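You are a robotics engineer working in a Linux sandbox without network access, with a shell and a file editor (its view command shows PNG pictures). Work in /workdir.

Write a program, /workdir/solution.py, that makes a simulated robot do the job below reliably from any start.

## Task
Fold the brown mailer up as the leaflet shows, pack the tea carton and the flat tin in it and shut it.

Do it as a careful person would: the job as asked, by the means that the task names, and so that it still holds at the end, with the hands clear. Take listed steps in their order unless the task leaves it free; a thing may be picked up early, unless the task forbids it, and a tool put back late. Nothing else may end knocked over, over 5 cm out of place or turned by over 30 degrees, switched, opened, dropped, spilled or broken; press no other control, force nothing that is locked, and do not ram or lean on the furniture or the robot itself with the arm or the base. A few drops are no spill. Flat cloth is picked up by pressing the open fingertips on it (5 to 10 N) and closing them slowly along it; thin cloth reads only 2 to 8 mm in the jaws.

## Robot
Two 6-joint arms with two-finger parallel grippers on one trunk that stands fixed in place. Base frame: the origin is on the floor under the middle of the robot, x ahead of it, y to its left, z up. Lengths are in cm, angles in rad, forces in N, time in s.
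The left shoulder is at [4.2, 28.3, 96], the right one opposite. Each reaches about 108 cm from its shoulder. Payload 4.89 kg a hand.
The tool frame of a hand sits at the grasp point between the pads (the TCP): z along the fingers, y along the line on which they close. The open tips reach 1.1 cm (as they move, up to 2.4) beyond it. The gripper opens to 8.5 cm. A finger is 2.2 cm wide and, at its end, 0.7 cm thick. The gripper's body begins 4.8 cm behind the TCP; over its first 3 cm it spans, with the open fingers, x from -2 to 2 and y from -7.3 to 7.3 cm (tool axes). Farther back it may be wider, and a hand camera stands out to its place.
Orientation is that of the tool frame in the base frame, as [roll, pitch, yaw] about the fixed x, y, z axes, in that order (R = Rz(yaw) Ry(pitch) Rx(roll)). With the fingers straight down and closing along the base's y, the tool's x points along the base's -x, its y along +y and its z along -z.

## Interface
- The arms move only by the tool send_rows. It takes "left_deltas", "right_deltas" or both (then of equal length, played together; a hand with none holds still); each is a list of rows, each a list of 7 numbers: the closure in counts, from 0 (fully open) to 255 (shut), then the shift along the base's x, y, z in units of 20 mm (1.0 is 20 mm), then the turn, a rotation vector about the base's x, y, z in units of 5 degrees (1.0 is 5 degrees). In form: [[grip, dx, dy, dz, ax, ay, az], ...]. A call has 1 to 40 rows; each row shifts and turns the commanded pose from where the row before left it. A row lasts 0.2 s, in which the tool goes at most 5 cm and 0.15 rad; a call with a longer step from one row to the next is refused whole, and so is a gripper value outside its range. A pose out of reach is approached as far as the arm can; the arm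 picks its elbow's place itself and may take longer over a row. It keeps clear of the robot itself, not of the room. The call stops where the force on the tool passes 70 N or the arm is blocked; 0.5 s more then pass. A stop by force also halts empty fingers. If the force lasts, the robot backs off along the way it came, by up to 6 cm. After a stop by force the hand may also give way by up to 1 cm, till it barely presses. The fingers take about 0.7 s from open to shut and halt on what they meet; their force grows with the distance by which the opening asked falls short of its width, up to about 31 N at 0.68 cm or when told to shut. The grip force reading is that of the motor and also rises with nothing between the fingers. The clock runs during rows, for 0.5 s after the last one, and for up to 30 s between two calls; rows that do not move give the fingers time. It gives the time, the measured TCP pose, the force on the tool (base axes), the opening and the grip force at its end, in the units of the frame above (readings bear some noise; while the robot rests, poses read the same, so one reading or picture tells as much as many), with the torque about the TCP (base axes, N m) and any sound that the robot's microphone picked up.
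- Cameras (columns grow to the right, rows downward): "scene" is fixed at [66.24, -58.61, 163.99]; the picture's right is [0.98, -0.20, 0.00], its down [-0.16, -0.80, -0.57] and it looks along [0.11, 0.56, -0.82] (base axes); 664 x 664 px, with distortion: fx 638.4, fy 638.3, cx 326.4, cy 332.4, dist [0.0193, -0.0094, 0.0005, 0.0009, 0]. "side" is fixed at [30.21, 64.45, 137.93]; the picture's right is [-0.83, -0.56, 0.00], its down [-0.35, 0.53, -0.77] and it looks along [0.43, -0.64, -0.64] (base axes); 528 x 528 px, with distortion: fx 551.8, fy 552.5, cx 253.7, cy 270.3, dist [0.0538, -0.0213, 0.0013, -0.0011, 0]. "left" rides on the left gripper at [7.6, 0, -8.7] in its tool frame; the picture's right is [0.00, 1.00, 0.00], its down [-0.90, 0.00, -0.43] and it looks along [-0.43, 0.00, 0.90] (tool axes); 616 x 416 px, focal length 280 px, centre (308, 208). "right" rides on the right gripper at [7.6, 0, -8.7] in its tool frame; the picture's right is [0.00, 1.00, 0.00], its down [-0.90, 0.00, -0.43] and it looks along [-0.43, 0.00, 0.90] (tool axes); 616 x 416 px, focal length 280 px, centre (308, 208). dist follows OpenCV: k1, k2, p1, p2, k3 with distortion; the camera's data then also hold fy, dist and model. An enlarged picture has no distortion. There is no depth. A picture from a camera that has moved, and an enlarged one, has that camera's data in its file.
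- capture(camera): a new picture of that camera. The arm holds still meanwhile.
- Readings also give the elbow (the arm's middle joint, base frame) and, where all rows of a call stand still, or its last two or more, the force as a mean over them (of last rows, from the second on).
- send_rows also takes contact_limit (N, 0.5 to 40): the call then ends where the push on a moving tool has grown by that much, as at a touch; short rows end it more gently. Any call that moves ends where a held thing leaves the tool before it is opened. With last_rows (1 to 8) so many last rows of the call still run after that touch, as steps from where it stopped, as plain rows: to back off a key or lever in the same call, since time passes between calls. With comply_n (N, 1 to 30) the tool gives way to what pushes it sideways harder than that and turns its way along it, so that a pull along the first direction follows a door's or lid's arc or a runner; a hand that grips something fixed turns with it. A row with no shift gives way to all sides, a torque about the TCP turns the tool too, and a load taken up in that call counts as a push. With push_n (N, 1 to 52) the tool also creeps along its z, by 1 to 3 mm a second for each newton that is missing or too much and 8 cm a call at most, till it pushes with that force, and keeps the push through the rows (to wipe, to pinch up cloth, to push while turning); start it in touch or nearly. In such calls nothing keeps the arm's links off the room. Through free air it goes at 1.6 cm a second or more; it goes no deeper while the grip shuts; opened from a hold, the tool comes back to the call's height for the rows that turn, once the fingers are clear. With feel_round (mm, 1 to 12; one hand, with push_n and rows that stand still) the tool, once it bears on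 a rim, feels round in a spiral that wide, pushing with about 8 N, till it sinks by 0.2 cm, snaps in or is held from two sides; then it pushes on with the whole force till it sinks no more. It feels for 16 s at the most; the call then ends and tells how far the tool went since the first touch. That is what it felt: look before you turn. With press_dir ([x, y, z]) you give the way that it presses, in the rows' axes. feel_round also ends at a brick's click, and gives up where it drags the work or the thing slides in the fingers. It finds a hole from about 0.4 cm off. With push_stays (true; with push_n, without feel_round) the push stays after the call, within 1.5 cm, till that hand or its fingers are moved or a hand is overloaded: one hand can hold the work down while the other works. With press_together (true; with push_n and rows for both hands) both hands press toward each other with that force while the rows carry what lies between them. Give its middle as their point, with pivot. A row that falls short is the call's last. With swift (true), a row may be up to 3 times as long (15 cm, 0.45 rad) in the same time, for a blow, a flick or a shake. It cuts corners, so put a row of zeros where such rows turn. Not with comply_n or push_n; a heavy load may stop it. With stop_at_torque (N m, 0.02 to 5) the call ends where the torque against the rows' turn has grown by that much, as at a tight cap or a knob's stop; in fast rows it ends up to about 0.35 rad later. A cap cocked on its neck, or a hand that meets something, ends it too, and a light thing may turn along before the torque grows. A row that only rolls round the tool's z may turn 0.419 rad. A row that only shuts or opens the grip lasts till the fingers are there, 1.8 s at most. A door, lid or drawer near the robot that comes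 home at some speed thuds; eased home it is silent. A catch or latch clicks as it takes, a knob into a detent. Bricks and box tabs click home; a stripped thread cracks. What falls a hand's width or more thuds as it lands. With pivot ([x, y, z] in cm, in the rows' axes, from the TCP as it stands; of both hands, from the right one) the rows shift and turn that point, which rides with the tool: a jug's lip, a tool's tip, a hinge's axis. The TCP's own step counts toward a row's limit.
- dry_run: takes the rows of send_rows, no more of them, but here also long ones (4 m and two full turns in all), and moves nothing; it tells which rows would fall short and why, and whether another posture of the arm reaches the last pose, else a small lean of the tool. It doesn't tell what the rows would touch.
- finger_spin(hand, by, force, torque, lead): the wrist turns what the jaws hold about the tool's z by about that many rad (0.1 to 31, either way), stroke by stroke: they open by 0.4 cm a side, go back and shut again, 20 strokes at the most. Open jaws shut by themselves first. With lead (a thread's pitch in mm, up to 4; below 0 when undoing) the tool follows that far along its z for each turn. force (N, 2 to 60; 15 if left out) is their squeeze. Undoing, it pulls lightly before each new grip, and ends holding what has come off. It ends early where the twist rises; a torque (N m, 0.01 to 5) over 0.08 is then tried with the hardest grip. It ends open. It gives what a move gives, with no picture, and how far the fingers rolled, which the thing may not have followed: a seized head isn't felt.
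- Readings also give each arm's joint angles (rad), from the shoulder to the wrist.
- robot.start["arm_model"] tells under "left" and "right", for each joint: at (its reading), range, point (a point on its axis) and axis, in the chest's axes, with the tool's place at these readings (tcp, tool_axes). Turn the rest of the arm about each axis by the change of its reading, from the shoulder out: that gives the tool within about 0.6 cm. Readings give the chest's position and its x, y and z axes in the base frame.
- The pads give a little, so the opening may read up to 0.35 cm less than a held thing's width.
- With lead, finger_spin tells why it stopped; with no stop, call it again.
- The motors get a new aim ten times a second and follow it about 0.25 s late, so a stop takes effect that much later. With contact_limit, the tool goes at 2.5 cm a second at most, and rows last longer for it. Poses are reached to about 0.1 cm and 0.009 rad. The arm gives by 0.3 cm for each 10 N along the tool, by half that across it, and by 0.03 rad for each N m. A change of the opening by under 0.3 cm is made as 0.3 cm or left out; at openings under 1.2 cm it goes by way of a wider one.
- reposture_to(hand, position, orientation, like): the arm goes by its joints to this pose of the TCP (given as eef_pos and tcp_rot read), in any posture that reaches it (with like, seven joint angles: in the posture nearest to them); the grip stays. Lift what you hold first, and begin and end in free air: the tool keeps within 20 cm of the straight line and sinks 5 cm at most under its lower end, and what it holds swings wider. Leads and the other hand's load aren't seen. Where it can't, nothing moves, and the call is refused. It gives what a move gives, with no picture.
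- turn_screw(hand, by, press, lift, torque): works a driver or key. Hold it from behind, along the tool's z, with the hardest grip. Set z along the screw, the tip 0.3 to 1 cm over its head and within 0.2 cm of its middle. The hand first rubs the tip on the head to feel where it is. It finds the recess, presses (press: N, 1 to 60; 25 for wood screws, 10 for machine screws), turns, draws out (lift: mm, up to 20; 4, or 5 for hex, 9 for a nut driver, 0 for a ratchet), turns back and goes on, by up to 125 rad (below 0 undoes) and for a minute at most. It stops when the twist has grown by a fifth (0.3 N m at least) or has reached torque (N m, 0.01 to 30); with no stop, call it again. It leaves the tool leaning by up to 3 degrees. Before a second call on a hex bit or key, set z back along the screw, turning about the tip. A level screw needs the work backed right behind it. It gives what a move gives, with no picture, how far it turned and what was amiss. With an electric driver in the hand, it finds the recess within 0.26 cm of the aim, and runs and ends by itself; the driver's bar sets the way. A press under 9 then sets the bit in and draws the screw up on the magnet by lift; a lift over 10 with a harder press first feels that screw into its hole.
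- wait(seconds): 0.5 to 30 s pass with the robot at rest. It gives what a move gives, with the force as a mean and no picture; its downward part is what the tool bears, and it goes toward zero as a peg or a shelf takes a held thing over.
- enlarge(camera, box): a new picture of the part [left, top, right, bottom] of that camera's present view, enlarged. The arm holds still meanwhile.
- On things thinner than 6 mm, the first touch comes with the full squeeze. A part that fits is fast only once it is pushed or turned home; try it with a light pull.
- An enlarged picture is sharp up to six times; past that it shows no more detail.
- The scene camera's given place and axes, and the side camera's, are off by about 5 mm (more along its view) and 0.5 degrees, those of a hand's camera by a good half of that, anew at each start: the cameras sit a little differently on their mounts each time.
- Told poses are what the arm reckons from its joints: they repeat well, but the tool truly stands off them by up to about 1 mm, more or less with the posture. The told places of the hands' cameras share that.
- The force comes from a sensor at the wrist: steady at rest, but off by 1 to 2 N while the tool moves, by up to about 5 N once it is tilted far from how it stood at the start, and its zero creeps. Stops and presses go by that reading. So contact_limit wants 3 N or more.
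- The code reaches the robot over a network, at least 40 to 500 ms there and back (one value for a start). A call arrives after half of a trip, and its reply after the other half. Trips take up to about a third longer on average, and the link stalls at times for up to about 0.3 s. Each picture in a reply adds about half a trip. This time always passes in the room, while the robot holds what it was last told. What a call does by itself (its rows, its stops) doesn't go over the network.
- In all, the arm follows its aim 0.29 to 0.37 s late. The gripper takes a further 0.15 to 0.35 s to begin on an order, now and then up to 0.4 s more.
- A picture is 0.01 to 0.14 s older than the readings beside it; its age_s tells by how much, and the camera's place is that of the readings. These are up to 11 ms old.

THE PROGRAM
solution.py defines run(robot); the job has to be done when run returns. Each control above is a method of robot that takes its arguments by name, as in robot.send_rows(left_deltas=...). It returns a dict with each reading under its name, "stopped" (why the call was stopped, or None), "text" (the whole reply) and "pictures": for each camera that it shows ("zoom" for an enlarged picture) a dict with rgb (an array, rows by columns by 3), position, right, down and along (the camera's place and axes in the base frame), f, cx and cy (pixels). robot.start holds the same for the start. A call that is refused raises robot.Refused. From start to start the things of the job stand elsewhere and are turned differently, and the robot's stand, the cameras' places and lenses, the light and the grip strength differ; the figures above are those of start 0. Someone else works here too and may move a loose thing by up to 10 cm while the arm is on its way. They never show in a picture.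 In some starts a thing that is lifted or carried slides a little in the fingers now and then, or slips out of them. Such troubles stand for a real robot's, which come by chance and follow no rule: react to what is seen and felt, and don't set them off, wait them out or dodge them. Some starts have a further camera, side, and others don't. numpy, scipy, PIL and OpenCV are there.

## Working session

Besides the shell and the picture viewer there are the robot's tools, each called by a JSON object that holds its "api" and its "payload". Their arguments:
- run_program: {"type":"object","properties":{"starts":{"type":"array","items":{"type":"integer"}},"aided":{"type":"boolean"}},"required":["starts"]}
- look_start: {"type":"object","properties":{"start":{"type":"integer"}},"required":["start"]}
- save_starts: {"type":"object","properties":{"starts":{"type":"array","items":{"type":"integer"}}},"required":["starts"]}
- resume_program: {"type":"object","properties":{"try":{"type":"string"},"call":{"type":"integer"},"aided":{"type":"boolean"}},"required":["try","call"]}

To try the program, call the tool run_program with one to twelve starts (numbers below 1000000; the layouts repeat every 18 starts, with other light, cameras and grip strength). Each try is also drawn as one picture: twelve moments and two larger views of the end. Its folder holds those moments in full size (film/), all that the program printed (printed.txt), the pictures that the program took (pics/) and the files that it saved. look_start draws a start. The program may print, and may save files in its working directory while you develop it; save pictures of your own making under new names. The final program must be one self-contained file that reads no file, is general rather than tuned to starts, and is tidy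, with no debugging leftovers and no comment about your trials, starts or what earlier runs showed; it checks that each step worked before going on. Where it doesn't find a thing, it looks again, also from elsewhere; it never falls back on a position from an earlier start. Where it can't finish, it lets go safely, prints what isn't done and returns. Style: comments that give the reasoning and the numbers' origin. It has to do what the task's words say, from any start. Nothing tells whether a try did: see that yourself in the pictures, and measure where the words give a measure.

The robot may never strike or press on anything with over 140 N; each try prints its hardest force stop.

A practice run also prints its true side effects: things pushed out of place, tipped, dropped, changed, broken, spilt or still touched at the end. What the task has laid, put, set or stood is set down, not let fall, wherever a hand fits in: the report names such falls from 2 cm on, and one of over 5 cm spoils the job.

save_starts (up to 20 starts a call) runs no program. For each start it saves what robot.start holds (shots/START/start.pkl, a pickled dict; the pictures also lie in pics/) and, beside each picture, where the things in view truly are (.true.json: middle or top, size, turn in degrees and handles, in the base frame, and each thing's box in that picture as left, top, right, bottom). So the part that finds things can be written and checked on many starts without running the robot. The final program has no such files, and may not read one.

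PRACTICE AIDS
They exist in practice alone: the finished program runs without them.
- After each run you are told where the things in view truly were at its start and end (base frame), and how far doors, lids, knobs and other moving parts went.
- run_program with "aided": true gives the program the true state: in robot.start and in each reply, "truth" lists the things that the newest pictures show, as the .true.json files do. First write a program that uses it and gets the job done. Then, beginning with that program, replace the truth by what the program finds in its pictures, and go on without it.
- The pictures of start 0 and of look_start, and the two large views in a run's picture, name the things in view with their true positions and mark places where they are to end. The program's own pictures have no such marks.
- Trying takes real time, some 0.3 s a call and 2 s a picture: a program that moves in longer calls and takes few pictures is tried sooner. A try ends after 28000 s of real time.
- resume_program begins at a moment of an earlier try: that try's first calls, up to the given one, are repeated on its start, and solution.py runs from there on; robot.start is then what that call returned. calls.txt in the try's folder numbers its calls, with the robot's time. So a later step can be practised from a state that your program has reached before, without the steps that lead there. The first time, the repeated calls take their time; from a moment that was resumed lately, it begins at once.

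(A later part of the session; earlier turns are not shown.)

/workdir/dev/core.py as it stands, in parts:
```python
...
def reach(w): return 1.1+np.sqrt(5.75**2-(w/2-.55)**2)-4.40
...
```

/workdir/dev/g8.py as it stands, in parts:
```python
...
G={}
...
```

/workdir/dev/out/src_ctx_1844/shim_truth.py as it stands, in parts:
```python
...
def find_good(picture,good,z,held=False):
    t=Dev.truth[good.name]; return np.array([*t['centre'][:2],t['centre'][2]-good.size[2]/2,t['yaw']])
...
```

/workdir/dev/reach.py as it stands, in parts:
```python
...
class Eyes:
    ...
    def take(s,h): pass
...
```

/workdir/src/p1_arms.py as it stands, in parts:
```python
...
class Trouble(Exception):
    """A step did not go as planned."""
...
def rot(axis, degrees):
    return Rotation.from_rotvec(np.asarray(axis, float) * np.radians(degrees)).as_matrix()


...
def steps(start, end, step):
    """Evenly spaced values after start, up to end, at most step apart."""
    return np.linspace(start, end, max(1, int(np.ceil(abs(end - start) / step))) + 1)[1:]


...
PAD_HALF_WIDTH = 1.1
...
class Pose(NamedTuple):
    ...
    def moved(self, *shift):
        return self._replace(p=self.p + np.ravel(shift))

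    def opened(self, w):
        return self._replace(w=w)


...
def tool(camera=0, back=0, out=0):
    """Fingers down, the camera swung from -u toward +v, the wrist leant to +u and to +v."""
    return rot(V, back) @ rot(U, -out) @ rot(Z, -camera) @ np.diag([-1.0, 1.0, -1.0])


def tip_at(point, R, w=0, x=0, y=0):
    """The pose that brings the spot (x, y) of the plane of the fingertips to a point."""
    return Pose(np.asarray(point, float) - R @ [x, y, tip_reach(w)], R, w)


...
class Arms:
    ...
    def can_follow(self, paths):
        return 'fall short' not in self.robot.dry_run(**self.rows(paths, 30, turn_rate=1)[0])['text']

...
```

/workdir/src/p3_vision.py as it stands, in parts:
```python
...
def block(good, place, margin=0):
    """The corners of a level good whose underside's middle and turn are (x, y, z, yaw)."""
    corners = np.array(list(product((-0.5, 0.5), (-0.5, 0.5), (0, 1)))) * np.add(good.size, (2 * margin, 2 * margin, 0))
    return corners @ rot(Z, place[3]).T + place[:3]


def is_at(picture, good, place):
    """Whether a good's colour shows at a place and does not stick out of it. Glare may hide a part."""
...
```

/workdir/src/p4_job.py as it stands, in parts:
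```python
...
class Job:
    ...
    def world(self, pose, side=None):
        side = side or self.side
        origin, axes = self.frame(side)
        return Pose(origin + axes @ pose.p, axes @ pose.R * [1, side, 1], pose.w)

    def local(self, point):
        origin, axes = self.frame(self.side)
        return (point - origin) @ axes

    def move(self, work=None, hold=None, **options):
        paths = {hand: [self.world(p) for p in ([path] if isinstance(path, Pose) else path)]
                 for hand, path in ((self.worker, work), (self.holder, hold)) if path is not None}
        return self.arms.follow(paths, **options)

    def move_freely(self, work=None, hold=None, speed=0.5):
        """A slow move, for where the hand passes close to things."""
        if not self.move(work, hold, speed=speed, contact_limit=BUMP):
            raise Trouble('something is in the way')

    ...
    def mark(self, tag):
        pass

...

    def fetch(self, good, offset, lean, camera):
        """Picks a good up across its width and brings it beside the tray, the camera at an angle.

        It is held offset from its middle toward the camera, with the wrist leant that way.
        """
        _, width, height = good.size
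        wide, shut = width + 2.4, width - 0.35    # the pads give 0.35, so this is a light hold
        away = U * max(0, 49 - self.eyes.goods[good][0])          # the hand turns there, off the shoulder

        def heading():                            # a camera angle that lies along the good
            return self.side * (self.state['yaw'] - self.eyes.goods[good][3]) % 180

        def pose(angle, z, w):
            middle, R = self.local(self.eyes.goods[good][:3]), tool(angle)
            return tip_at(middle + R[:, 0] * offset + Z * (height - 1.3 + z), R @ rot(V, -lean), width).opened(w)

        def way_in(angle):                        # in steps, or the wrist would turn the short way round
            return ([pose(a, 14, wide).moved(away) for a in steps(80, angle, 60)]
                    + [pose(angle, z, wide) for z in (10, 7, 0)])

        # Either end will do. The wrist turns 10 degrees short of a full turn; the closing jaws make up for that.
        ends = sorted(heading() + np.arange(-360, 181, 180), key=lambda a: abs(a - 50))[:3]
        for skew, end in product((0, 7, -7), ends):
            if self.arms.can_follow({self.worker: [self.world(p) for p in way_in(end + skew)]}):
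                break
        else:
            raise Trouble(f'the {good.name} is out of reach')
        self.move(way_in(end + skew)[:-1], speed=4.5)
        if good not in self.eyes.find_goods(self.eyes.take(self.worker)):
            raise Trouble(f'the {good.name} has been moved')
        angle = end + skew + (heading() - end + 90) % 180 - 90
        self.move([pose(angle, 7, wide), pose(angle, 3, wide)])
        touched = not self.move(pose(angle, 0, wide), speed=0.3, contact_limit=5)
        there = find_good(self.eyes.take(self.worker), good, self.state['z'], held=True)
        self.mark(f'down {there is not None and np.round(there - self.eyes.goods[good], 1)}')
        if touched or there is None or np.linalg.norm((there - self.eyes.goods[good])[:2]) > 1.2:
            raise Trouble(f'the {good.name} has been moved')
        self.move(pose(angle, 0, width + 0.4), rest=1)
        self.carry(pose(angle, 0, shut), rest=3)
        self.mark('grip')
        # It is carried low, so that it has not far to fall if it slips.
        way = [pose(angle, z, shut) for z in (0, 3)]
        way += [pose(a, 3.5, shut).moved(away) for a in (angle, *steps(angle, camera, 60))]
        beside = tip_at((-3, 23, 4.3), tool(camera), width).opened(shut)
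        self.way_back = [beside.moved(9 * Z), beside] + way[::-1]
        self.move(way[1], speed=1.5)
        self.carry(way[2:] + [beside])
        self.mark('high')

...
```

```bash
cd /workdir; cat src/p3_vision.py
```

```text
# ----------------------------------------------------------------------------------------- vision

# Card and table are about equally bright, but the card is redder: log(red / green) is 0.05 higher
# on its inner face and 0.1 on its outer one, in light and in shade.
REDDER = 0.05
HALO = 0.45               # the dark cut edge makes the card look wider by so many pixels
FOUND = 0.55              # share of the outline that has to be seen; a good fit has 0.75 to 0.95
STANDING = ('front wall', 'back wall', 'lid')     # these shift a little when others are folded


def edge_spots():
    """Spots along all edges of the flat blank: their panel's number, place and outward direction."""
    spots = []
    for number, panel in enumerate(PANELS.values()):
        for a, b in zip(panel.outline, np.roll(panel.outline, -1, 0)):
            count = int(np.linalg.norm(b - a) / 0.7)
            spots += [(number, a + (b - a) * (i + 0.5) / count, np.cross(unit(b - a), Z)) for i in range(count)]
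    return map(np.array, zip(*spots))


def slabs():
    """Each panel as planes (normal, offset) that bound it: inner face, outer face, cut edges."""
    planes = np.zeros((len(PANELS), 12, 4))
    planes[:, 0], planes[:, 1:] = (*Z, 2 * SKIN), (*-Z, 0)
    for row, panel in zip(planes, PANELS.values()):
        normals = np.cross(unit(np.roll(panel.outline, -1, 0) - panel.outline), Z)
        row[2:2 + len(normals)] = np.c_[normals, np.sum(normals * panel.outline, 1)]
    return planes


SPOT_PANEL, SPOT_PLACE, SPOT_OUT = edge_spots()
SLABS = slabs()


def folded(state):
    """Rotation and shift that take each panel from the flat blank to its place in the base frame."""
    placed = {None: (rot(Z, state['yaw']), np.array([state['x'], state['y'], state['z']]))}
    for name, panel in PANELS.items():
        R, shift = placed[panel.parent]
        turn = rot(panel.axis, state[name])
        placed[name] = R @ turn, shift + R @ (panel.pivot - turn @ panel.pivot)
    return tuple(map(np.array, zip(*(placed[name] for name in PANELS))))


def spots_at(state, places, panels):
    R, shift = folded(state)
    return np.einsum('nij,nj->ni', R[panels], places) + shift[panels]


def first_hit(state, eye, rays, points=0):
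    """The panel that each ray meets first (-1 for none), and a point's height over the face met."""
    R, shift = folded(state)
    normals = np.einsum('pij,pkj->pki', R, SLABS[..., :3])
    room = SLABS[..., 3] - np.einsum('pki,pi->pk', normals, eye - shift)
    rate = np.einsum('ni,pki->npk', rays, normals, optimize=True) + 1e-9
    depth = room / rate
    entry = np.where(rate < 0, depth, 0)
    near = entry.max(2)
    near[near >= np.where(rate > 0, depth, np.inf).min(2)] = np.inf
    panel, rows = near.argmin(1), np.arange(len(rays))
    face = entry[rows, panel].argmax(1)
    height = np.sum(normals[panel, face] * (points - eye), 1) - room[panel, face]
    return np.where(np.isfinite(near.min(1)), panel, -1), height


class Picture:
    """A camera's picture; mount holds the camera's true shift and turn from its told place."""

    def __init__(self, data, mount):
        self.told = np.array(data['position']), np.array([data['right'], data['down'], data['along']])
        self.f, self.centre, self.mount = data['f'], np.array([data['cx'], data['cy']]) - 0.5, mount
        rgb = cv2.GaussianBlur(data['rgb'].astype(np.float32), (0, 0), 0.7)
        red, green, blue = np.log(rgb + 2).transpose(2, 0, 1)
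        self.redness, self.brownness, self.light = red - green, red - blue, red
        # The grippers are black, and so is what lies beyond the picture's border.
        lit = cv2.GaussianBlur(rgb.max(2), (0, 0), 1.5) > 40
        self.usable = cv2.erode(lit.astype(np.float32), np.ones((5, 5)), borderValue=0)

    def camera(self):
        eye, axes = self.told
        return eye + self.mount[:3] @ axes, Rotation.from_rotvec(self.mount[3:], degrees=True).as_matrix() @ axes

    def project(self, points):
        eye, axes = self.camera()
        seen = (points - eye) @ axes.T
        return self.centre + self.f * seen[..., :2] / np.maximum(seen[..., 2:], 1)

    def rays(self, pixels):
        return unit(np.c_[(pixels - self.centre) / self.f, np.ones(len(pixels))] @ self.camera()[1])


def sample(image, pixels):
    return map_coordinates(image, [pixels[..., 1], pixels[..., 0]], order=1)


class Edges:
    """The edges of the mailer that a picture should show, and the steps in colour across them."""

    def __init__(self, picture, state, whole=False):
        panel, place, out = SPOT_PANEL, SPOT_PLACE, SPOT_OUT
        pixel, ahead, beyond, above = (picture.project(spots_at(state, place + 0.1 * d, panel))
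                                       for d in (0, np.cross(Z, out), out, Z))
        along = unit(ahead - pixel)
        normal = along[:, ::-1] * (1, -1)
        normal *= np.sign(np.sum((beyond - pixel) * normal, 1))[:, None]
        # Of the two faces' edges it is the outermost one that makes the outline.
        place = place + SKIN * np.outer(np.sign(np.sum((above - pixel) * normal, 1)), Z)
        points = spots_at(state, place, panel)
        pixel, eye = picture.project(points), picture.camera()[0]
        keep = first_hit(state, eye, picture.rays(pixel - 0.7 * normal))[0] == panel
        free = np.ones(len(panel), bool)          # only table or room behind the edge
        for distance in (0.7, 3):
            other, height = first_hit(state, eye, picture.rays(pixel + distance * normal), points)
            free &= other < 0
            keep &= (other < 0) | (height > 0.8)
        if not whole:
            keep &= sample(picture.usable, pixel) > 0.99
        if keep.any() and not whole:                            # the other arm is grey, white or blue
            brown = sample(picture.brownness, pixel - 2 * normal)
            keep &= brown > np.median(brown[keep]) - 0.25
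        self.picture = picture
        self.panel, self.place, self.pixel, self.normal, self.along, self.free = (
            a[keep] for a in (panel, place, pixel, normal, along, free))

    def strength(self, reach):
        """Offsets across the edges in pixels, and how well each looks like the edge (1 is well)."""
        offsets = np.arange(-reach - 5, reach + 5.1, 0.5)
        grid = (self.pixel[:, None, None] + (offsets + HALO)[:, None, None] * self.normal[:, None, None]
                + np.arange(-2, 3)[:, None] * self.along[:, None, None])
        red, light = (-9 * gaussian_filter1d(sample(image, grid).mean(2), 2.5, order=1)[:, 10:-10]
                      for image in (self.picture.redness, self.picture.light))
        # Card in front of card differs mostly in brightness, either way round.
        return offsets[10:-10], np.where(self.free[:, None], red / REDDER, np.hypot(red / REDDER, light / 0.3))

    def found(self, reach):
        """Each edge's likeliest offset and its weight."""
        offsets, strength = self.strength(reach)
        peak = (strength[:, 1:-1] > strength[:, :-2]) & (strength[:, 1:-1] >= strength[:, 2:])
        best = 1 + np.argmax(peak * np.minimum(strength[:, 1:-1], 1.2) * np.exp(-0.5 * (offsets[1:-1] / reach) ** 2), 1)
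        a, b, c = (strength[np.arange(len(best)), best + k] for k in (-1, 0, 1))
        good = (b > a) & (b >= c) & (b > 0.25)
        offset = offsets[best] + 0.25 * (a - c) / np.where(good, a - 2 * b + c, np.inf)
        return offset, good * np.minimum(b, 1) * np.where(self.free, 1, 0.3)

    def pairs(self, state, gap):
        """Points just inside and just outside the outline, as the camera sees it."""
        points = spots_at(state, self.place, self.panel)
        across = self.normal @ self.picture.camera()[1][:2]
        return np.array([points - gap * across, points + gap * across])[:, self.free]

    def shift(self, state):
        """How far the edges move across themselves in another state."""
        return np.sum((self.picture.project(spots_at(state, self.place, self.panel)) - self.pixel) * self.normal, 1)


def fit(pictures, state, unknowns, reaches=(7, 4, 3)):
    """Fits the model's edges to the pictures' and returns the share of its outline that is found.

    unknowns lists (container, key, spread): what may change, and by about how much.
    """
    def values():
        return np.array([box[key] for box, key, _ in unknowns])

    start, spread = values(), np.array([s for _, _, s in unknowns])
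    for reach in reaches:
        edges = [Edges(picture, state) for picture in pictures]
        offset, weight = map(np.concatenate, zip(*(e.found(reach) for e in edges)))
        columns = []
        for box, key, s in unknowns:
            box[key] += 0.01 * s
            columns.append(np.concatenate([e.shift(state) for e in edges]) / 0.01)
            box[key] -= 0.01 * s
        J, step = np.array(columns).T, np.zeros(len(unknowns))
        for scale in np.geomspace(reach, 0.8, 8):
            # Neighbouring spots share their errors, so each counts as a fifth of a reading to a pixel.
            w = 0.2 * weight / (1 + ((offset - J @ step) / scale) ** 2) ** 2
            step = np.linalg.solve(J.T * w @ J + np.eye(len(step)), J.T * w @ offset + (start - values()) / spread)
        for (box, key, s), change in zip(unknowns, step):
            box[key] += change * s
    free = np.concatenate([e.free for e in edges])
    return np.sum(free & (weight > 0) & (np.abs(offset - J @ step) < 1.5)) / max(free.sum(), 60)


def support(pictures, state):
    """Grows with each of the model's edges that the pictures show, and falls with each they lack."""
    total = 0
    for picture in pictures:
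        edges = Edges(picture, state)
        strength = np.clip(edges.strength(1)[1].max(1, initial=0), 0, 1)
        total += np.sum(np.where(edges.free, strength - 0.4, 0.5 * (strength - 0.5)))
    return total


def scan(pictures, state, name, low, high):
    """Sets a fold to the angle that the pictures bear out best; in doubt it stays where it is."""
    start = state[name]
    tips = [spots_at({**state, name: a}, SPOT_PLACE, SPOT_PANEL) for a in (start, start + 1)]
    step = 0.4 / np.linalg.norm(tips[1] - tips[0], axis=1).max()
    angles = start + step * np.arange(np.floor((low - start) / step), np.ceil((high - start) / step) + 1)
    state[name] = max(angles, key=lambda a: support(pictures, {**state, name: a}) - min(3, abs(a - start) / 4))


def search(pictures, state, reach, turn):
    """Tries all places within reach (cm) and turn (degrees) for a redder inside of the outline."""
    step = max(reach / 30, 0.4)
    line = np.arange(-reach, reach + 0.01, step)
    shifts = np.stack(np.meshgrid(line, line, [0]), -1).reshape(-1, 1, 3)
    origin = np.array([state['x'], state['y'], state['z']])
    turns = np.arange(-turn, turn + 0.01, 3 * step)
    score = np.zeros((len(turns), len(shifts)))
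    for picture in pictures:
        edges = Edges(picture, state, whole=True)
        pairs = edges.pairs(state, step + 0.3)[:, ::3] - origin
        red = cv2.GaussianBlur(picture.redness, (0, 0), 1.5)
        red = np.pad(np.where(picture.usable > 0, red, np.nan), 1, constant_values=np.nan)
        for row, angle in zip(score, turns):
            pixels = picture.project(pairs[:, None] @ rot(Z, angle).T + origin + shifts)
            column, line = np.clip(pixels + 1.5, 0, np.array(red.shape[::-1]) - 1).astype(int).transpose(3, 0, 1, 2)
            inside, outside = red[line, column]
            row += np.nansum(np.clip((inside - outside) / REDDER, -1, 1), 1)
    i, j = np.unravel_index(score.argmax(), score.shape)
    state.update(x=origin[0] + shifts[j, 0, 0], y=origin[1] + shifts[j, 0, 1], yaw=state['yaw'] + turns[i])


def coloured(picture, good):
    """The pixels in a good's colour, with its white print filled in."""
    # log(red * blue / green ** 2) is about -0.08 for wood and card, -1.5 for the tea, 1.5 for the tin.
    # The darker a pixel, the more of that may be grain.
    mask = good.hue * (2 * picture.redness - picture.brownness + 0.08) > 0.2 + 6 * np.exp(-picture.light)
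    return cv2.morphologyEx(cv2.medianBlur(mask.astype(np.uint8), 3), cv2.MORPH_CLOSE, np.ones((5, 5)))


def on_level(picture, pixels, z):
    eye, rays = picture.camera()[0], picture.rays(pixels)
    return eye + rays * (z - eye[2]) / np.minimum(rays[:, 2:], -0.01)


def block(good, place, margin=0):
    """The corners of a level good whose underside's middle and turn are (x, y, z, yaw)."""
    corners = np.array(list(product((-0.5, 0.5), (-0.5, 0.5), (0, 1)))) * np.add(good.size, (2 * margin, 2 * margin, 0))
    return corners @ rot(Z, place[3]).T + place[:3]


def is_at(picture, good, place):
    """Whether a good's colour shows at a place and does not stick out of it. Glare may hide a part."""
    mask = coloured(picture, good)
    hulls = (cv2.convexHull(picture.project(block(good, place, margin)).round().astype(np.int32)) for margin in (0, 0.8))
    inside, near = (cv2.fillConvexPoly(np.zeros_like(mask), hull, 1) > 0 for hull in hulls)
    patches = cv2.connectedComponents(mask)[1]
    own = np.isin(patches, patches[inside & (mask > 0)])
    return np.sum(own & inside) > 0.1 * inside.sum() + 30 * np.sum(own & ~near)


def find_good(picture, good, z, held=False):
    """Place (x, y, z, yaw) of a level good with its underside at z, or near z if held; or None.

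    Each patch of its colour is compared with the outline of such a block, by how far both reach in
    24 directions. That tells it from other things of that colour.
    """
    length, width, height = good.size
    directions = np.array([(cos(a), sin(a)) for a in range(0, 360, 15)]).T
    eye, axes = picture.camera()
    least, place = 0.25, None                     # the true good fits to about 0.1
    for patch in cv2.findContours(coloured(picture, good), cv2.RETR_EXTERNAL, cv2.CHAIN_APPROX_SIMPLE)[0]:
        patch = patch[:, 0]
        top = on_level(picture, patch, z + height)
        middle, (a, b), yaw = cv2.minAreaRect(top[:, :2].astype(np.float32))
        depth = (top.mean(0) - eye) @ axes[2]
        if depth > 55 or not 0.6 < a * b / length / width < 2.5:
            continue

        def misfit(q):
            outline = picture.project(block(good, q))
            miss = (outline @ directions).max(0) - (patch @ directions).max(0) - 0.8      # blur rounds it off
            return np.append(miss * depth / picture.f, (q[2] - z) * (0.1 if held else 10))

        best = least_squares(misfit, [*middle, z, yaw + 90 * (a < b)], loss='soft_l1', f_scale=0.15)
        if np.abs(best.fun).mean() < least:
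            least, place = np.abs(best.fun).mean(), best.x
    return place


class Eyes:
    """Takes the pictures and keeps what they tell of the mailer and the goods."""

    def __init__(self, robot):
        self.robot = robot
        self.state = dict.fromkeys([*PLACE, 'z', *PANELS], 0.0)
        self.mounts = {hand: np.zeros(6) for hand in HAND.values()}
        self.goods = {}

    def take(self, hand):
        return Picture(self.robot.capture(camera=hand)['pictures'][hand], self.mounts[hand])

    def place(self):
        return [(self.state, key, spread) for key, spread in zip(PLACE, (0.5, 0.5, 1.5))]

    def find_blank(self, pictures):
        """Finds the flat blank anywhere in view, and roughly how high the table is."""
        search(pictures, self.state, 24, 60)
        unknowns = [(self.state, key, 3) for key in (*PLACE, 'z')]
        return fit(pictures, self.state, unknowns, (10, 7, 4, 3)) > FOUND

    def calibrate(self, pictures):
        """Finds how the cameras sit, some 0.3 cm and degrees off their told places."""
        search(pictures[:2], self.state, 12, 24)
        fit(pictures, self.state, self.place())
        unknowns = [(mount, i, 0.3) for mount in self.mounts.values() for i in range(6)]
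        return fit(pictures, self.state, self.place() + unknowns, (7, 4, 3, 3)) > FOUND

    def track(self, pictures, expected):
        """Finds the mailer near its last place and measures the folds expected at given angles."""
        state, before = self.state, dict(self.state)
        state.update(expected)

        def unknowns():                           # a fold that is locked square stays so
            folds = [name for name in PANELS if name in expected or name in STANDING and state['back wall']]
            return self.place() + [(state, name, 5 if name in expected else 2) for name in folds if state[name] != 90]

        if fit(pictures, state, unknowns(), (7, 4)) < FOUND:      # someone may have moved it
            near = dict(state)
            state.update(expected)
            search(pictures, state, 12, 24)
            fit(pictures, state, unknowns(), (7, 4))
            state.update(max(near, dict(state), key=lambda s: support(pictures, s)))
        for name in PANELS:
            if name in expected:
                low, high = sorted((before[name], expected[name]))
                scan(pictures, state, name, low - 15, high + 20)
                if expected[name] == 90 and abs(state[name] - 90) < 15:
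                    state[name] = 90
        self.share = fit(pictures, state, unknowns(), (4, 3))
        if self.share > FOUND:
            return True
        state.update(before)
        return False

    def find_goods(self, picture):
        """Notes the goods that lie on the table in full view, and returns them."""
        places = {good: find_good(picture, good, self.state['z']) for good in (TEA, TIN)}
        found = {good: place for good, place in places.items() if place is not None}
        self.goods.update(found)
        return found

    def is_packed(self, pictures, good):
        """Whether a good shows through the tray's opening, and nowhere around it."""
        s = self.state
        spots = np.vstack([on_level(picture, np.argwhere(coloured(picture, good))[:, ::-1], s['z'] + RIM)
                           for picture in pictures])
        u, v, _ = np.abs((spots - (s['x'], s['y'], 0)) @ rot(Z, s['yaw'])).T
        beyond = np.maximum(u - HALF_DEPTH, v - HALF_WIDTH)
        return np.sum(beyond < 0) > 200 + 10 * np.sum((beyond > 0.5) & (beyond < 3))
```

```bash
cd /workdir; sed -n 325,542p src/p4_job.py; cat src/shim_log.py src/shim_run.py src/shim_truth.py
```

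```text
            R = rot(R[:, 1] * np.sign(R[0, 1]), -ramp(angle, [30, 88], [0, out])) @ R
            along, inner = swing(U, angle)
            point = crease + along * radius - inner * SKIN + R[:, 2] * ramp(angle, [8, 14], [1.8, 2.5])
            return tip_at(point, R, w, 0, -np.sign(R[0, 1]) * w / 2)

        def pinch(floor, wall, w=0, above=0):     # both angles count from the table
            R = tool(90, back=wall - 90, out=out)
            edge = crease + swing(U, floor)[0] * 2 * HALF_DEPTH + swing(U, wall)[0] * (WALL + above)
            return Pose(edge, R, w)

        clear = lift(15, length + 1.25)
        self.move([clear.moved(2 * Z), clear, lift(15)], speed=1.5)
        self.move([lift(a) for a in steps(15, 88, 5)], speed=1.5)
        self.move(pinch(88, 90, 2.5), speed=1)
        self.move(pinch(88, 90), rest=3)
        self.mark('pinch')
        self.check_pinch()
        self.move([pinch(a, max(90, a - 6)) for a in steps(90, 98, 4)], speed=1)
        self.arms.wait(4)                         # a crease keeps more of a fold that is held
        self.move([pinch(a, 90) for a in steps(98, 50, 5)], speed=1.2)
        self.release(self.holder)
        self.park(self.holder)
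        self.move([pinch(a, 90) for a in steps(50, 0, 5)], speed=1.2)
        self.mark('down')
        self.check_pinch()
        way = []
        for place in self.way_to_workplace():
            self.state.update(zip(PLACE, place))
            way.append(self.world(pinch(0, 90)))
        self.arms.follow({self.worker: way}, speed=1.5)
        self.check_pinch()
        self.move([pinch(0, a) for a in steps(90, 112, 4)], speed=1)
        self.hold(pin_side)
        self.move([pinch(0, a) for a in steps(112, 75, 4)], speed=1)
        self.move(pinch(0, 75, 3), rest=2)
        self.move(pinch(0, 75, 3, above=6))
        self.mark('free')

    def overfold(self, pose, angle):
        """Pushes a wall on to 146 degrees, from where it springs back to square.

        Its flat ears meet the blank there and resist with some 20 N, so the hand lags its aim.
        """
        grid = np.arange(angle, 165, 0.25)
        path, goal = np.array([pose(a).p for a in grid]), 150
        for _ in range(6):
            self.move([pose(a) for a in steps(angle, goal, 3)], speed=0.5)
            angle = goal
            reached = grid[np.linalg.norm(path - self.local(self.arms.measured(self.worker).p), axis=1).argmin()]
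            if reached > 145.3 or angle >= 164 or np.linalg.norm(self.force()) > 30:
                break
            goal = min(164, angle + max(1.5, 1.5 * (146 - reached)))
        self.mark(f'top {angle:.0f} {reached:.1f}')
        self.arms.wait(8)
        return angle

    def fold_front_wall(self):
        def pose(angle):
            along, inner = swing(U, angle)
            radius = ramp(angle, [60, 90, 125, 162], [4.6, 5.7, 5.7, 5.0])
            point = np.array([-HALF_DEPTH, 2.8, SKIN]) + along * radius - inner * SKIN
            return tip_at(point, tool(), 0, -PAD_HALF_WIDTH)

        start = min(41, self.state['front wall'] - 18)
        self.hold(pin_side)
        self.move([pose(start).moved(12 * Z), pose(start)], speed=4)
        self.move([pose(a) for a in steps(start, 120, 7)], speed=1)
        top = self.overfold(pose, 120)
        self.move([pose(a) for a in steps(top, 65, 8)] + [pose(65).moved(10 * Z)], speed=2)
        self.mark('set')

    def fold_back_wall(self):
        """Hooks the lid's far edge to raise it, then slides down behind it to fold the wall itself."""
        crease = np.array([HALF_DEPTH, 0, SKIN])
        start = min(self.state['back wall'], 48) - 7

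        def hook(angle):                          # leaning gains reach and keeps the wrist off the leaflet
            R = tool(back=ramp(angle, [50, 80], [-12, 0]), out=ramp(angle, [50, 80], [20, 0]))
            along, inner = swing(-U, angle)
            edge = crease + V * ramp(angle, [60, 90], [4, 0]) + along * (WALL + LID + FLAP) - inner * SKIN
            return tip_at(edge + R[:, 2] * ramp(angle, [start, start + 12, 80], [0.5, 2.2, 2.5]), R, 0, PAD_HALF_WIDTH)

        def push(angle, radius):
            along, inner = swing(-U, angle)
            R = tool(back=ramp(radius, [10, 20], [20, 0]))
            return tip_at(crease + along * radius - inner * SKIN, R, 0, PAD_HALF_WIDTH)

        self.hold(pin_side)
        self.move([hook(start).moved(-8, 14, 5), hook(start).moved(-2, 6, 4.5), hook(start)], speed=4)
        self.mark('hook')
        self.move([hook(a) for a in steps(start, 62, 3)], speed=1.2)
        self.move([hook(a) for a in steps(62, 90, 5)] + [push(a, 20) for a in steps(95, 138, 5)]
                  + [push(ramp(r, [6, 12, 20], [127, 131, 138]), r) for r in steps(20, 5.7, 2)], speed=2)
        self.overfold(lambda a: push(a, ramp(a, [127, 162], [5.7, 5])), 127)
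        self.move([push(127, 5.7)] + [push(ramp(r, [6, 12, 20], [127, 125, 120]), r) for r in steps(6, 20, 3)]
                  + [push(a, 20) for a in steps(120, 72, 8)] + [push(72, 20).moved(20 * V)])
        self.mark('set')

    def raise_walls(self):
        def with_ears(end):                       # pressed on the blank, they bend outward
            return {f'{end} wall': (89, 80), **{f'{hand} {end} ear': (-17, ANY) for hand in HAND.values()}}

        self.side = 1 if self.state['yaw'] < 0 else -1            # the hand that the front edge faces
        self.achieve(self.crease_walls, {'front wall': (63, 40), 'back wall': (45, 30)})
        self.achieve(self.fold_front_wall, with_ears('front'))
        self.side *= -1
        self.achieve(self.fold_back_wall, {**with_ears('back'), 'front wall': (88, ANY)})

    # ---- ears and side walls

    def fold_ear(self, end, angle):
        """Folds in the back (end 1) or front (-1) ear from the angle at which it stands."""
        up, inner = swing(-end * U, 88)
        crease = np.array([end * HALF_DEPTH, EAR_CREASE, SKIN]) + up * 1.7

        def pose(angle):
            along, normal = V * cos(angle) + inner * sin(angle), inner * cos(angle) - V * sin(angle)
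            if end > 0:                           # leant far out, to pass under the lid's wing
                R = tool(back=ramp(angle, [20, 100], [6, -10]), out=50)
            else:                                 # nearly upright at first, to keep off the shoulder
                R = tool(back=ramp(angle, [0, 60], [-5, 0]), out=ramp(angle, [-30, 15, 100], [5, 22, 35]))
            return touching(crease + along * 3.6 - normal * SKIN, R, normal)

        start = np.clip(angle - 30, -85, -50)
        self.move([pose(start).moved(d) for d in ((2, 9, 12), (2 * end, 4, 3), (1.8 * end, 0, 0.3))], speed=4)
        self.move([pose(start)] + [pose(a) for a in steps(start, 152, 10)], speed=1.1)
        self.mark('ear')
        self.arms.wait(3)
        self.move([pose(a) for a in steps(152, 65, 10)] + [pose(65).moved(0, 3, 2), pose(65).moved(0, 10, 10)])
        self.mark('set')

    def right_wall(self, end, angle):
        """Folding its ears in pushes a wall out by some degrees; this pushes it back."""
        def pose(angle):
            along, normal = swing(-end * U, angle)
            point = np.array([end * HALF_DEPTH, 8.2, SKIN]) + along * 3.5 - normal * SKIN
            return touching(point, tool(back=12 * end, out=50 if end > 0 else 20), -end * U)

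        way = [pose(60).moved(0, 10, 10), pose(60).moved(0, 6, 2), pose(60)]
        self.move(way + [pose(82)])
        self.move(pose(ramp(angle, [78, 84], [98, 94])), speed=0.4, rest=2)
        self.move([pose(78)] + way[::-1])
        self.mark('right')

    def fold_ears(self):
        self.hold(pin_side)
        for end, name in ((1, 'back'), (-1, 'front')):
            if self.state[self.near(f'{name} ear')] < 72:
                self.fold_ear(end, self.state[self.near(f'{name} ear')])
            if self.state[f'{self.holder} {name} ear'] > 45:
                self.right_wall(end, self.state[f'{name} wall'])

    def turn_ears_in(self):
        for wall in ((86, ANY), (89, 82)):
            self.achieve(self.fold_ears, {'front wall': wall, 'back wall': wall,
                                          self.near('front ear'): (86, 72), self.near('back ear'): (86, 72)})
            self.side *= -1

    def crease_side(self):
        """Creases the inner wall up from the outer one, so that a finger gets under it."""
        self.move(tip_at((0, 27, 16), tool(90)), speed=4.5)
        self.hold(pin_outer_wall)
        self.pry((0, HALF_WIDTH + WALL + 0.13, 0), -V, 6.5,
                 lambda p, a: tip_at(p, tool(90, out=ramp(a, [3, 15], [0, 33])), 0, -PAD_HALF_WIDTH), 70)
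        self.hold(pin_floor)
        self.move(tip_at((0, 27, 12), tool(90, out=28)), speed=4.5)

    def roll_side(self):
        """Raises the outer wall and rolls the inner wall over the ears until its tabs lock.

        The inner finger leads the inner wall; the outer one comes to back the outer wall. Angles of
        the wall top and the inner wall count from the outer wall.
        """
        crease = np.array([-0.5, HALF_WIDTH, SKIN])
        outer0, top0, inner0 = np.array([self.state[self.near(part)] for part in SIDE_PARTS])
        inner0 += top0

        def spot(outer, top, inner, radius):      # on the inner wall
            along, normal = swing(-V, outer + inner)
            bend = crease + swing(-V, outer)[0] * WALL + swing(-V, outer + top)[0] * WALL_TOP
            return bend + along * radius - normal * SKIN

        def backing(outer, height, out, w):
            along, normal = swing(-V, outer)
            return tip_at(crease + along * height - normal * SKIN, tool(out=out), w, 0, w / 2)

        def lift(outer):                          # it takes some 28 degrees of spring to raise it
            inner, w = inner0 + ramp(outer, [0, 15, 80], [10, 27, 34]), ramp(outer, [25, 55], [0, 5.5])
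            point = spot(outer, top0 + (inner - inner0) / 2, inner, ramp(outer, [4, 20], [5.0, 4.4]))
            return tip_at(point, tool(out=ramp(outer, [5, 30], [28, 40])), w, 0, -w / 2 - PAD_THICKNESS)

        def astride(outer, inner, radius):
            height = ramp(inner, [52, 62, 100, 130, 160], [5.9, 5.4, 4.7, 3.6, 1.45])
            along, normal = swing(-V, outer)
            span = (crease + along * height - normal * SKIN
                    - spot(outer, ramp(inner, [52, 85, 112, 132], [10, 48, 78, 97]), inner, radius))
            return backing(outer, height, np.degrees(np.arctan2(-span[2], span[1])), np.linalg.norm(span))

        def squeeze(w, z):
            return tip_at((-0.5, HALF_WIDTH + 0.11, z), tool(), w, 0, w / 2)

        self.hold(pin_floor)
        if outer0 < 25:
            R = tool(out=28)
            under = tip_at(spot(outer0, top0, inner0, INNER_WALL) + R[:, 2] * 1.7, R, 0, 0, -1.35)
            self.move([under.moved(0, 5, 12), under.moved(0, 2, 7), under.moved(0, 1.5, 0), under])
            self.mark('under')
            self.move([lift(a) for a in steps(outer0, 75, 6)], speed=1.2)
        else:                                     # it stands part way up from a try before
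            way = [backing(a, 5.2, 48, 7) for a in steps(min(outer0, 80) - 22, 78, 8)]
            self.move([way[0].moved(0, 6, 10), way[0].moved(0, 3, 3)])
            self.move(way, speed=1.2)
        self.move([astride(a, 62, 4.2) for a in (83, 87, 91)], speed=0.6)
        # Of two creases side by side the one that gave first would take the whole fold. Wiping
        # outward from them gives the outer one, which has to wrap the ears, the longer lever.
        self.move([astride(91, 52, r) for r in steps(4.2, 1.2, 0.5)]
                  + [astride(91, a, ramp(a, [52, 85, 112, 132, 160], [1.2, 1.4, 1.8, 2.5, 5])) for a in steps(52, 160, 4)],
                  speed=0.5)
# ---- development shim: logging against truth
import pickle, time as _time
TN={'floor':None,'flap':'tuck flap','left wing':'left lid wing','right wing':'right lid wing'}
class Dev:
    truth={}; now={}; n=0; sim=False; noise=0; rng=np.random.default_rng(0); extra=True; tray=0
    @classmethod
    def log(c,*a):
        if c.sim: __import__('builtins').print(*a)
        else:
            with open('log.txt','a') as f: __import__('builtins').print(*a,file=f)
    @classmethod
    def note(c,r):
        if r.get('truth'): c.now={t['name'].replace('brown mailer ',''):t for t in r['truth']}; c.truth.update(c.now)
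        if r.get('heard'): c.log('   HEARD',r['heard'])
        if r.get('stopped'): c.log('   STOP',r['stopped'][:90])
    @classmethod
    def pose(c):
        T=c.truth; m=T['brown mailer']; a=m['yaw']+90
        if 'left outer wall' in c.now and 'right outer wall' in c.now:
            d=np.array(T['left outer wall']['pivot'])-T['right outer wall']['pivot']; a2=np.degrees(np.arctan2(-d[0],d[1])); a=(a+2*a2)/3 if abs(a-a2)<2 else a2
        return dict(x=m['centre'][0],y=m['centre'][1],z=74.,yaw=a)
    @classmethod
    def angles(c,T=None):
        T=T or c.truth; return {n:T[TN.get(n,n)]['now'] for n in PANELS if TN.get(n,n) in T}
def print(*a):
    Dev.log('>>',*a)
    if not Dev.sim: __import__('builtins').print(*a)
_note=Arms.note
def note(self,r): Dev.note(r); _note(self,r)
Arms.note=note
sh=lambda n:''.join(w[0] for w in n.split()).upper()
def mark(s,tag):
    f=lambda a:'('+' '.join('%.1f'%x for x in a)+')'; o,A=s.frame(s.side); m=s.arms.measured(s.worker); tip=(m.p+m.R[:,2]*tip_reach(m.w)-o)@A
    t=f"{s.arms.reading['clock']:.0f} {s.worker[0]} {tag}: tip{f(tip)} w{m.w:.2f} F{f(s.force())} H{np.linalg.norm(s.arms.force(s.holder)):.0f}"
    if tag.startswith('LOOK'): t=f"{s.arms.reading['clock']:.0f} {s.worker[0]} {tag}: at{f([s.state[k] for k in ('x','y','z','yaw')])} "+' '.join(f'{sh(n).lower()}={s.state[n]:.0f}' for n in PANELS if abs(s.state[n])>1.5 and s.state[n]!=90)
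    if 'brown mailer' in Dev.truth:
        p=Dev.pose(); d=(np.array([p['x'],p['y'],o[2]])-o)@A; t+=f" box{f([d[0],d[1],p['yaw']-s.state['yaw'],Dev.truth['brown mailer']['tilt']])} "
        t+=' '.join(f'{sh(n)}={a:.0f}' for n,a in Dev.angles(Dev.now).items() if abs(a)>1.5 and abs(a-90)>1.5)
    if tag.split()[0] in('grip','lifted','high','over','low','out','down'):
        t+=' ff%.0f'%s.arms.reading[s.worker+'_finger_force']
        for n in('tea carton','flat tin'):
            if n in Dev.now:
                g=Dev.now[n]; near=np.linalg.norm(g['centre']-m.p)<7
                t+=' '+n[:3]+f([*((g['centre']-o)@A),(g['yaw']+45)%90-45,g['tilt']])+('in'+f((g['centre']-m.p)@m.R) if near else '')
    Dev.log(t)
    if Dev.sim: s.arms.robot.shot(tag)
Job.mark=mark
_look=Job.look
def look(s,e=None):
    t=_time.process_time()
    try: p=_look(s,e)
    except Trouble: s.mark('LOOK failed %.2f'%getattr(s.eyes,'share',0)); raise
    s.mark('LOOK n%d %.2f %.0fs'%(len(p),getattr(s.eyes,'share',0),_time.process_time()-t)); return p
Job.look=look
_ai=Arms.__init__
def ai(s,r): _ai(s,r); Dev.arms=s
Arms.__init__=ai
_take=Eyes.take
def take(s,hand):
    import traceback
    r=s.robot.capture(camera=hand); Dev.note(r); s.arms=Dev.arms
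    where=[f.name for f in traceback.extract_stack() if hasattr(Job,f.name)]
    pickle.dump(dict(picture=r['pictures'][hand],hand=hand,pose=tuple(s.arms.measured(hand)),other=tuple(s.arms.measured('left' if hand=='right' else 'right')),truth=dict(Dev.truth),now=list(Dev.now),state=dict(s.state),mounts={k:v.copy() for k,v in s.mounts.items()},goods={g.name:v for g,v in s.goods.items()},where=where,clock=s.arms.reading['clock']),open('look%02d.pkl'%Dev.n,'wb')); Dev.n+=1
    return Picture(r['pictures'][hand],s.mounts[hand])
Eyes.take=take
_fg=Eyes.find_goods
def fg(s,p):
    f=_fg(s,p)
    for g,q in f.items():
        t=Dev.truth.get(g.name); Dev.log('   good',g.name,np.round(q,1),'' if not t else 'err %s'%np.round([*(q[:2]-t['centre'][:2]),(q[3]-t['yaw']+90)%180-90],1))
    if not f: Dev.log('   no good')
    return f
Eyes.find_goods=fg
_cal=Eyes.calibrate
def cal(s,p):
    r=_cal(s,p); Dev.log('   calibrate',r,{k:round(s.state[k],2) for k in('x','y','z','yaw')},{k:np.round(v,2).tolist() for k,v in s.mounts.items()}); return r
Eyes.calibrate=cal
_run=run
def run(robot):
    import traceback
    Dev.note(robot.start)
    try: _run(robot)
    except Exception: Dev.log(traceback.format_exc()); raise
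# ---- development shim: truth instead of vision (replica)
def find_good(picture,good,z,held=False):
    t=Dev.truth[good.name]; return np.array([*t['centre'][:2],t['centre'][2]-good.size[2]/2,t['yaw']])
class Eyes:
    def __init__(s,robot):
        s.robot=robot; s.state=dict.fromkeys(PANELS,0.); s.state.update(z=74.); s.goods={}; Dev.sim=type(robot).__name__=='Sim'; Dev.note(robot.start)
    def take(s,hand): return None
    def set(s):
        p=Dev.pose(); p.pop('z')
        for k,m in(('x',1),('y',1),('yaw',4)): p[k]+=Dev.noise*m*Dev.rng.normal()
        s.state.update(p); s.state.update(Dev.angles()); return True
    def find_blank(s,p): s.state['z']=74.4; return s.set()
    def calibrate(s,p): return s.set()
    def track(s,p,e):
        s.set()
        for n in PANELS:
            if n.split(' ',1)[-1] in SIDE_PARTS and abs(s.state[n]-90)<15: s.state[n]=90
        return True
    def find_goods(s,p):
        for g in(TEA,TIN): s.goods[g]=find_good(0,g,0); s.goods[g][2]=s.state['z']
        return s.goods
    def is_packed(s,p,g): return np.linalg.norm(find_good(0,g,0)[:2]-[s.state['x'],s.state['y']])<4
```

```bash
cd /workdir; cat dev/reach.py; cat dev/rep.py; cat dev/g8.py; ls runs | tail -12; ls dev
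```

```text
"""kinematics only: python reach.py layouts [shake]"""
import sys,copy,traceback; from sim import *; from arms import Arms as K
G={}
for f in ['p1_arms','p2_model','p4_job']: exec(compile(open(f'../src/{f}.py').read(),f,'exec'),G)
class Rob:
    Refused=Refused
    def __init__(s,n):
        s.lay=layout(n); s.k=K(s.lay['start']); st=s.lay['start']; s.cmd={h:(np.array(st[h+'_eef_pos']),Rot.from_euler('xyz',st[h+'_tcp_rot'])) for h in H}; s.w={h:8.5 for h in H}; s.start=s.reply(); s.seen={}; s.top=0
    def reply(s,stop=None):
        r=dict(stopped=stop,clock=0)
        for h in H: r.update({h+'_eef_pos':s.cmd[h][0],h+'_tcp_rot':s.cmd[h][1].as_euler('xyz'),h+'_force':[0,0,0],h+'_width':max(.3,s.w[h]),h+'_finger_force':9})
        return r
    def wait(s,seconds): return s.reply()
    dry_run=lambda s,**k:Sim.dry_run(s,**k)
    arms=property(lambda s:s.k); width=lambda s,h:s.w[h]
    def send_rows(s,left_deltas=None,right_deltas=None,contact_limit=None):
        rows={h:np.array(r,float) for h,r in zip(H,(left_deltas,right_deltas)) if r is not None}
        st=[f for f in traceback.extract_stack() if f.filename=='p4_job' and f.name not in('move','move_freely','achieve','run','carry','<lambda>','pictures_from')]; where='/'.join(f.name for f in st[-2:])+':%d'%st[-1].lineno
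        for i in range(len(next(iter(rows.values())))):
            for h,r in rows.items():
                p,R=s.cmd[h]; s.cmd[h]=(p+r[i,1:4]*2,Rot.from_rotvec(np.radians(r[i,4:]*5))*R); s.w[h]=8.5*(1-r[i,0]/255)
            if i%2==0 or np.abs(r[i,1:]).max()>.8:
                for w in s.k.step({h:(p,R.as_matrix()) for h,(p,R) in s.cmd.items()},s.w):
                    if w[0].startswith('near') and w[1]>NEAR: continue
                    v=w[1] if len(w)>1 else 0
                    if 'limit' in w[0]: v=abs(v[int(w[0][-1])])
                    elif np.ndim(v): v=0
                    s.seen[where,w[0]]=(min if w[0][0]=='n' else max)(s.seen.get((where,w[0]),v),v)
                for h,r in rows.items():
                    for k,c in s.k.caps(h,s.k.q[h],s.w[h]).items():
                        c0,y=s.lay['leaflet']; Q=Rot.from_euler('z',y+90,degrees=True).as_matrix(); P=(c[0]+np.linspace(0,1,5)[:,None]*(c[1]-c[0])-[c0[0],c0[1],TZ])@Q
                        d=np.max([(np.abs(P[:,0])*26.5+P[:,2]*9.65-26.5*9.65)/28.2,np.abs(P[:,1])-21,P[:,2]-26.5],0).min()-c[2]
                        if d<2: s.seen[where,f'leaflet {h} {k}']=round(min(d,s.seen.get((where,f'leaflet {h} {k}'),9)),1)
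            if contact_limit==4 and 'survey' in where and s.cmd['left'][0][2]<76.75: return s.reply(f'row {i+1} as was asked')
        return s.reply()
class Eyes:
    def __init__(s,r): s.r=r; s.state=dict.fromkeys(G['PANELS'],0.); s.goods={}; s.n=0
    def take(s,h): pass
    def find_blank(s,p): L=s.r.lay; s.state.update(x=L['xy'][0],y=L['xy'][1],yaw=L['yaw'],z=74.); return True
    def calibrate(s,p): s.state['z']=74.; return True
    def track(s,p,e): s.state.update(e); return True
    def find_goods(s,p):
        for g,k in((G['TEA'],'tea'),(G['TIN'],'flat')):
            it=s.r.lay['items'][k]; s.goods.setdefault(g,np.array([*it[0],74.,it[1]]))
        G['find_good']=lambda p,g,z,held:s.goods[g] if z<80 else None
        return s.goods
    def is_packed(s,p,g): return True
K.margin=float(sys.argv[2]) if len(sys.argv)>2 else 2; G['Eyes']=Eyes; G['Job'].mark=lambda s,t:None; G['print']=lambda *a:None if 'is folded' in a[0] else print('  ',*a); NEAR=0.5
_w=G['Job'].way_to_workplace
def w(s): r=_w(s); print('   workplace',r[-1].round(1)); return r
G['Job'].way_to_workplace=w
if __name__=='__main__':
    for n in eval(sys.argv[1]):
        r=Rob(n); print(n,end=''); G['run'](r); o={}
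        for (wh,k),v in r.seen.items(): o.setdefault(wh,[]).append(f'{k} {v:.2f}')
        for wh,v in o.items(): print('    ',wh,'; '.join(v))
import sys,glob,re
for d in sorted(glob.glob(f'/workdir/runs/{sys.argv[1]}*')):
    try: L=open(d+'/log.txt').read().splitlines()
    except OSError: continue
    print('==',d.split('/')[-1]); shares=[]; errs=[]; last=''
    for i,l in enumerate(L):
        m=re.search(r'LOOK n(\d) ([\d.]+).*box\((\S+) (\S+) (\S+)',l); b=re.search(r'box\((\S+) (\S+) (\S+)',l)
        show=l.startswith('>>') or 'failed' in l or 'Error' in l or 'no good' in l or 'calibrate False' in l or 'STOP' in l and 'held thing' not in l and not re.search('touch:| low:',L[min(i+1,len(L)-1)])
        if m:
            shares.append(float(m[2])); e=[abs(float(x)) for x in m.groups()[2:]]; errs.append(e)
            show|=m[1]!='2' or max(e[:2])>.35 or e[2]>1.5 or shares[-1]<.72
        elif b and not re.search('top:|pinch:|set:|touch|down:|162|181',l):
            show|=max(abs(float(b[1])),abs(float(b[2])))>.7 or abs(float(b[3]))>2.5
        if re.search(' out:| 96:',l): print('  ',re.sub(r'tip.*?box\(.*?\)','',l)[:150])
        if show: print('  ',i+1,l[:230])
    if shares: print('   looks',len(shares),'min share',min(shares),'max err',[max(e[k] for e in errs) for k in range(3)])
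import pickle,glob,sys,cv2,numpy as np
G={}
for f in ['p1_arms','p2_model','p3_vision']: exec(open(f'../src/{f}.py').read(),G)
tot={}
for f in sorted(glob.glob('../runs/02[3-9]*/look*.pkl')):
    d=pickle.load(open(f,'rb'))
    if d['where'][-1]!='fetch': continue
    g=G['TEA'] if 'lay_tea' in d['where'] else G['TIN']; p=G['Picture'](d['picture'],d['mounts'][d['hand']]); q=d['goods'][g.name]; low=d['pose'][0][2]<79
    if not G['is_at'](p,g,q): print('MISS',f[8:],low,q.round(1),d['truth'][g.name]['centre'])
    for r in(0.4,.8,1.2,1.6,2.5,5,10):
        for a in range(0,360,90):
            s=q+[r*G['cos'](a+q[3]),r*G['sin'](a+q[3]),0,0]; tot.setdefault((low,r,a%180),[]).append(G['is_at'](p,g,s))
for low in(False,True):
    for a in(0,90): print('low' if low else 'high',a,len(tot[low,.4,a])//2,{k[1]:round(float(np.mean(v)),2) for k,v in tot.items() if k[0]==low and k[2]==a})
025_start67
025_start70
026_start70
027_start0
028_start73
028_start75
028_start76
028_start78
028_start80
028_start81
028_start82
028_start88
arms.py
body.py
body2.py
build.sh
core.py
ds.py
e1.py
e2.py
e3.py
e4.py
e5.py
e6.py
e7.py
e8.py
e9.py
full.txt
g0.py
g1.py
g2.py
g3.py
g4.py
g5.py
g5b.py
g6.py
g7.py
g8.py
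go.py
go2.py
kin.py
lay.py
lib0.py
m1.py
m2.py
m3.py
moved.py
o1.py
out
prof.py
pry.txt
r1.py
reach.py
rep.py
roll.txt
roll2.txt
sheet.py
sim.py
st.py
st1.py
st2.py
t1.py
t2.py
t3.py
t4.py
t5.py
util.py
v1.py
v2.py
v3.py
v4.py
v5.py
v6.py
w1.py
```

```bash
cd /workdir; python - <<'PY'
s=open('src/p4_job.py').read()
old=s[s.index("        _, width, height = good.size\n        wide, shut"):s.index("        self.move(pose(angle, 0, width + 0.4), rest=1)")]
new='''        _, width, height = good.size
        wide, shut = width + 2.4, width - 0.35    # the pads give 0.35, so this is a light hold
        place = self.eyes.goods[good]
        away = U * max(0, 49 - place[0])          # the hand turns there, off the shoulder

        def pose(angle, z, w):
            R = tool(angle)
            point = self.local(place[:3]) + R[:, 0] * offset + Z * (height - 1.3 + z)
            return tip_at(point, R @ rot(V, -lean), width).opened(w)

        def way_in(angle):                        # in steps, or the wrist would turn the short way round
            return ([pose(a, 14, wide).moved(away) for a in steps(80, angle, 60)]
                    + [pose(angle, z, wide) for z in (10, 7, 0)])

        def check_place():
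            if not is_at(self.eyes.take(self.worker), good, place):
                raise Trouble(f'the {good.name} has been moved')

        # Either end will do. The wrist turns 10 degrees short of a full turn; the closing jaws make up for that.
        heading = self.side * (self.state['yaw'] - place[3]) % 180
        ends = sorted(heading + np.arange(-360, 181, 180), key=lambda a: abs(a - 50))[:3]
        for angle in (end + skew for skew in (0, 7, -7) for end in ends):
            if self.arms.can_follow({self.worker: [self.world(p) for p in way_in(angle)]}):
                break
        else:
            if away.any():
                self.push_off(good)
            raise Trouble(f'the {good.name} lay out of reach')
        self.move(way_in(angle)[:-1], speed=4.5)
        check_place()
        self.move(pose(angle, 3, wide))
        if not self.move(pose(angle, 0, wide), speed=0.3, contact_limit=5):
            raise Trouble(f'the jaws do not get down beside the {good.name}')
        self.mark('down')
        check_place()
'''
s=s.replace(old,new)
s=s.replace('''    def fetch(self, good, offset, lean, camera):''','''    def push_off(self, good):
        """Pushes a good away from the shoulder, with the wrist leant far enough to keep off it."""
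        corners = self.local(block(good, self.eyes.goods[good]))
        start = corners[:, 0].min() - 2.3
        end = start + 3 + max(8, 44 - self.eyes.goods[good][0])

        def pose(u, z):                           # two fingers, so that it does not slew past them
            return tip_at((u, corners[:, 1].mean(), z), tool(back=40), 3, -PAD_HALF_WIDTH)

        self.move([pose(start + 14, 14), pose(start, 7), pose(start, 4)], speed=4)
        self.move_freely([pose(start, 0.5), pose(end, 0.5)])
        self.mark('low pushed')
        self.move([pose(end - 2.5, 1), pose(end - 2.5, 10)])

    def fetch(self, good, offset, lean, camera):''')
open('src/p4_job.py','w').write(s)
s=open('src/shim_truth.py').read()
s=s.replace("class Eyes:","def is_at(p,good,place): return np.linalg.norm((find_good(0,good,0)-place)[:2])<1\ndef block(good,place,margin=0):\n    return np.array(list(product((-.5,.5),(-.5,.5),(0,1))))*good.size@rot(Z,place[3]).T+place[:3]\nclass Eyes:",1)
open('src/shim_truth.py','w').write(s)
s=open('dev/reach.py').read()
s=s.replace("for f in ['p1_arms','p2_model','p4_job']","for f in ['p1_arms','p2_model','p3_vision','p4_job']")
s=s.replace("G['Eyes']=Eyes;","G['Eyes']=Eyes; G['is_at']=lambda *a:True;")
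open('dev/reach.py','w').write(s)
PY
grep -n "product" src/p*.py; cd dev; python g8.py; cat ../runs/028_start88/log.txt | grep -n -i "good\|>>" | head -30
```

```text
src/p1_arms.py:14:from itertools import product
src/p3_vision.py:240:    corners = np.array(list(product((-0.5, 0.5), (-0.5, 0.5), (0, 1)))) * np.add(good.size, (2 * margin, 2 * margin, 0))
high 0 33 {0.4: 1.0, 0.8: 1.0, 1.2: 0.36, 1.6: 0.02, 2.5: 0.08, 5: 0.08, 10: 0.0}
high 90 33 {0.4: 1.0, 0.8: 0.95, 1.2: 0.0, 1.6: 0.0, 2.5: 0.0, 5: 0.0, 10: 0.0}
low 0 27 {0.4: 1.0, 0.8: 1.0, 1.2: 0.48, 1.6: 0.26, 2.5: 0.0, 5: 0.0, 10: 0.0}
low 90 27 {0.4: 1.0, 0.8: 1.0, 1.2: 0.02, 1.6: 0.0, 2.5: 0.0, 5: 0.0, 10: 0.0}
4:   no good
5:   good flat tin [ 36.6 -38.2  73.9 106.1] err [-0.1  0.2  0.1]
6:   good tea carton [35.9 18.4 73.9  5.3] err [-0.1  0.  -0.7]
7:   good flat tin [ 36.6 -38.3  73.9 106.2] err [-0.1  0.1  0.2]
57:   good tea carton [35.9 18.4 73.9  5.2] err [-0.1  0.  -0.8]
58:   good tea carton [36.  18.4 73.9  5.6] err [ 0.  -0.  -0.4]
66:   good flat tin [ 27.  -37.1  73.9 104.4] err [-0.2  0.1  0.4]
67:>> lay_tin: the flat tin is out of reach
69:   good flat tin [ 27.1 -37.1  73.9 104. ] err [-0.1  0.1  0. ]
70:>> lay_tin: the flat tin is out of reach
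72:   good flat tin [ 27.1 -37.1  73.9 104.3] err [-0.1  0.1  0.3]
73:>> lay_tin: the flat tin is out of reach
75:   good flat tin [ 27.1 -37.1  73.9 104.5] err [-0.1  0.1  0.5]
76:>> lay_tin: the flat tin is out of reach
78:   good flat tin [ 27.1 -37.   73.9 104.1] err [-0.1  0.2  0.1]
79:>> lay_tin: the flat tin is out of reach
81:>> Giving up: the flat tin does not get into the mailer. Not done: pack the flat tin, shut the lid
```

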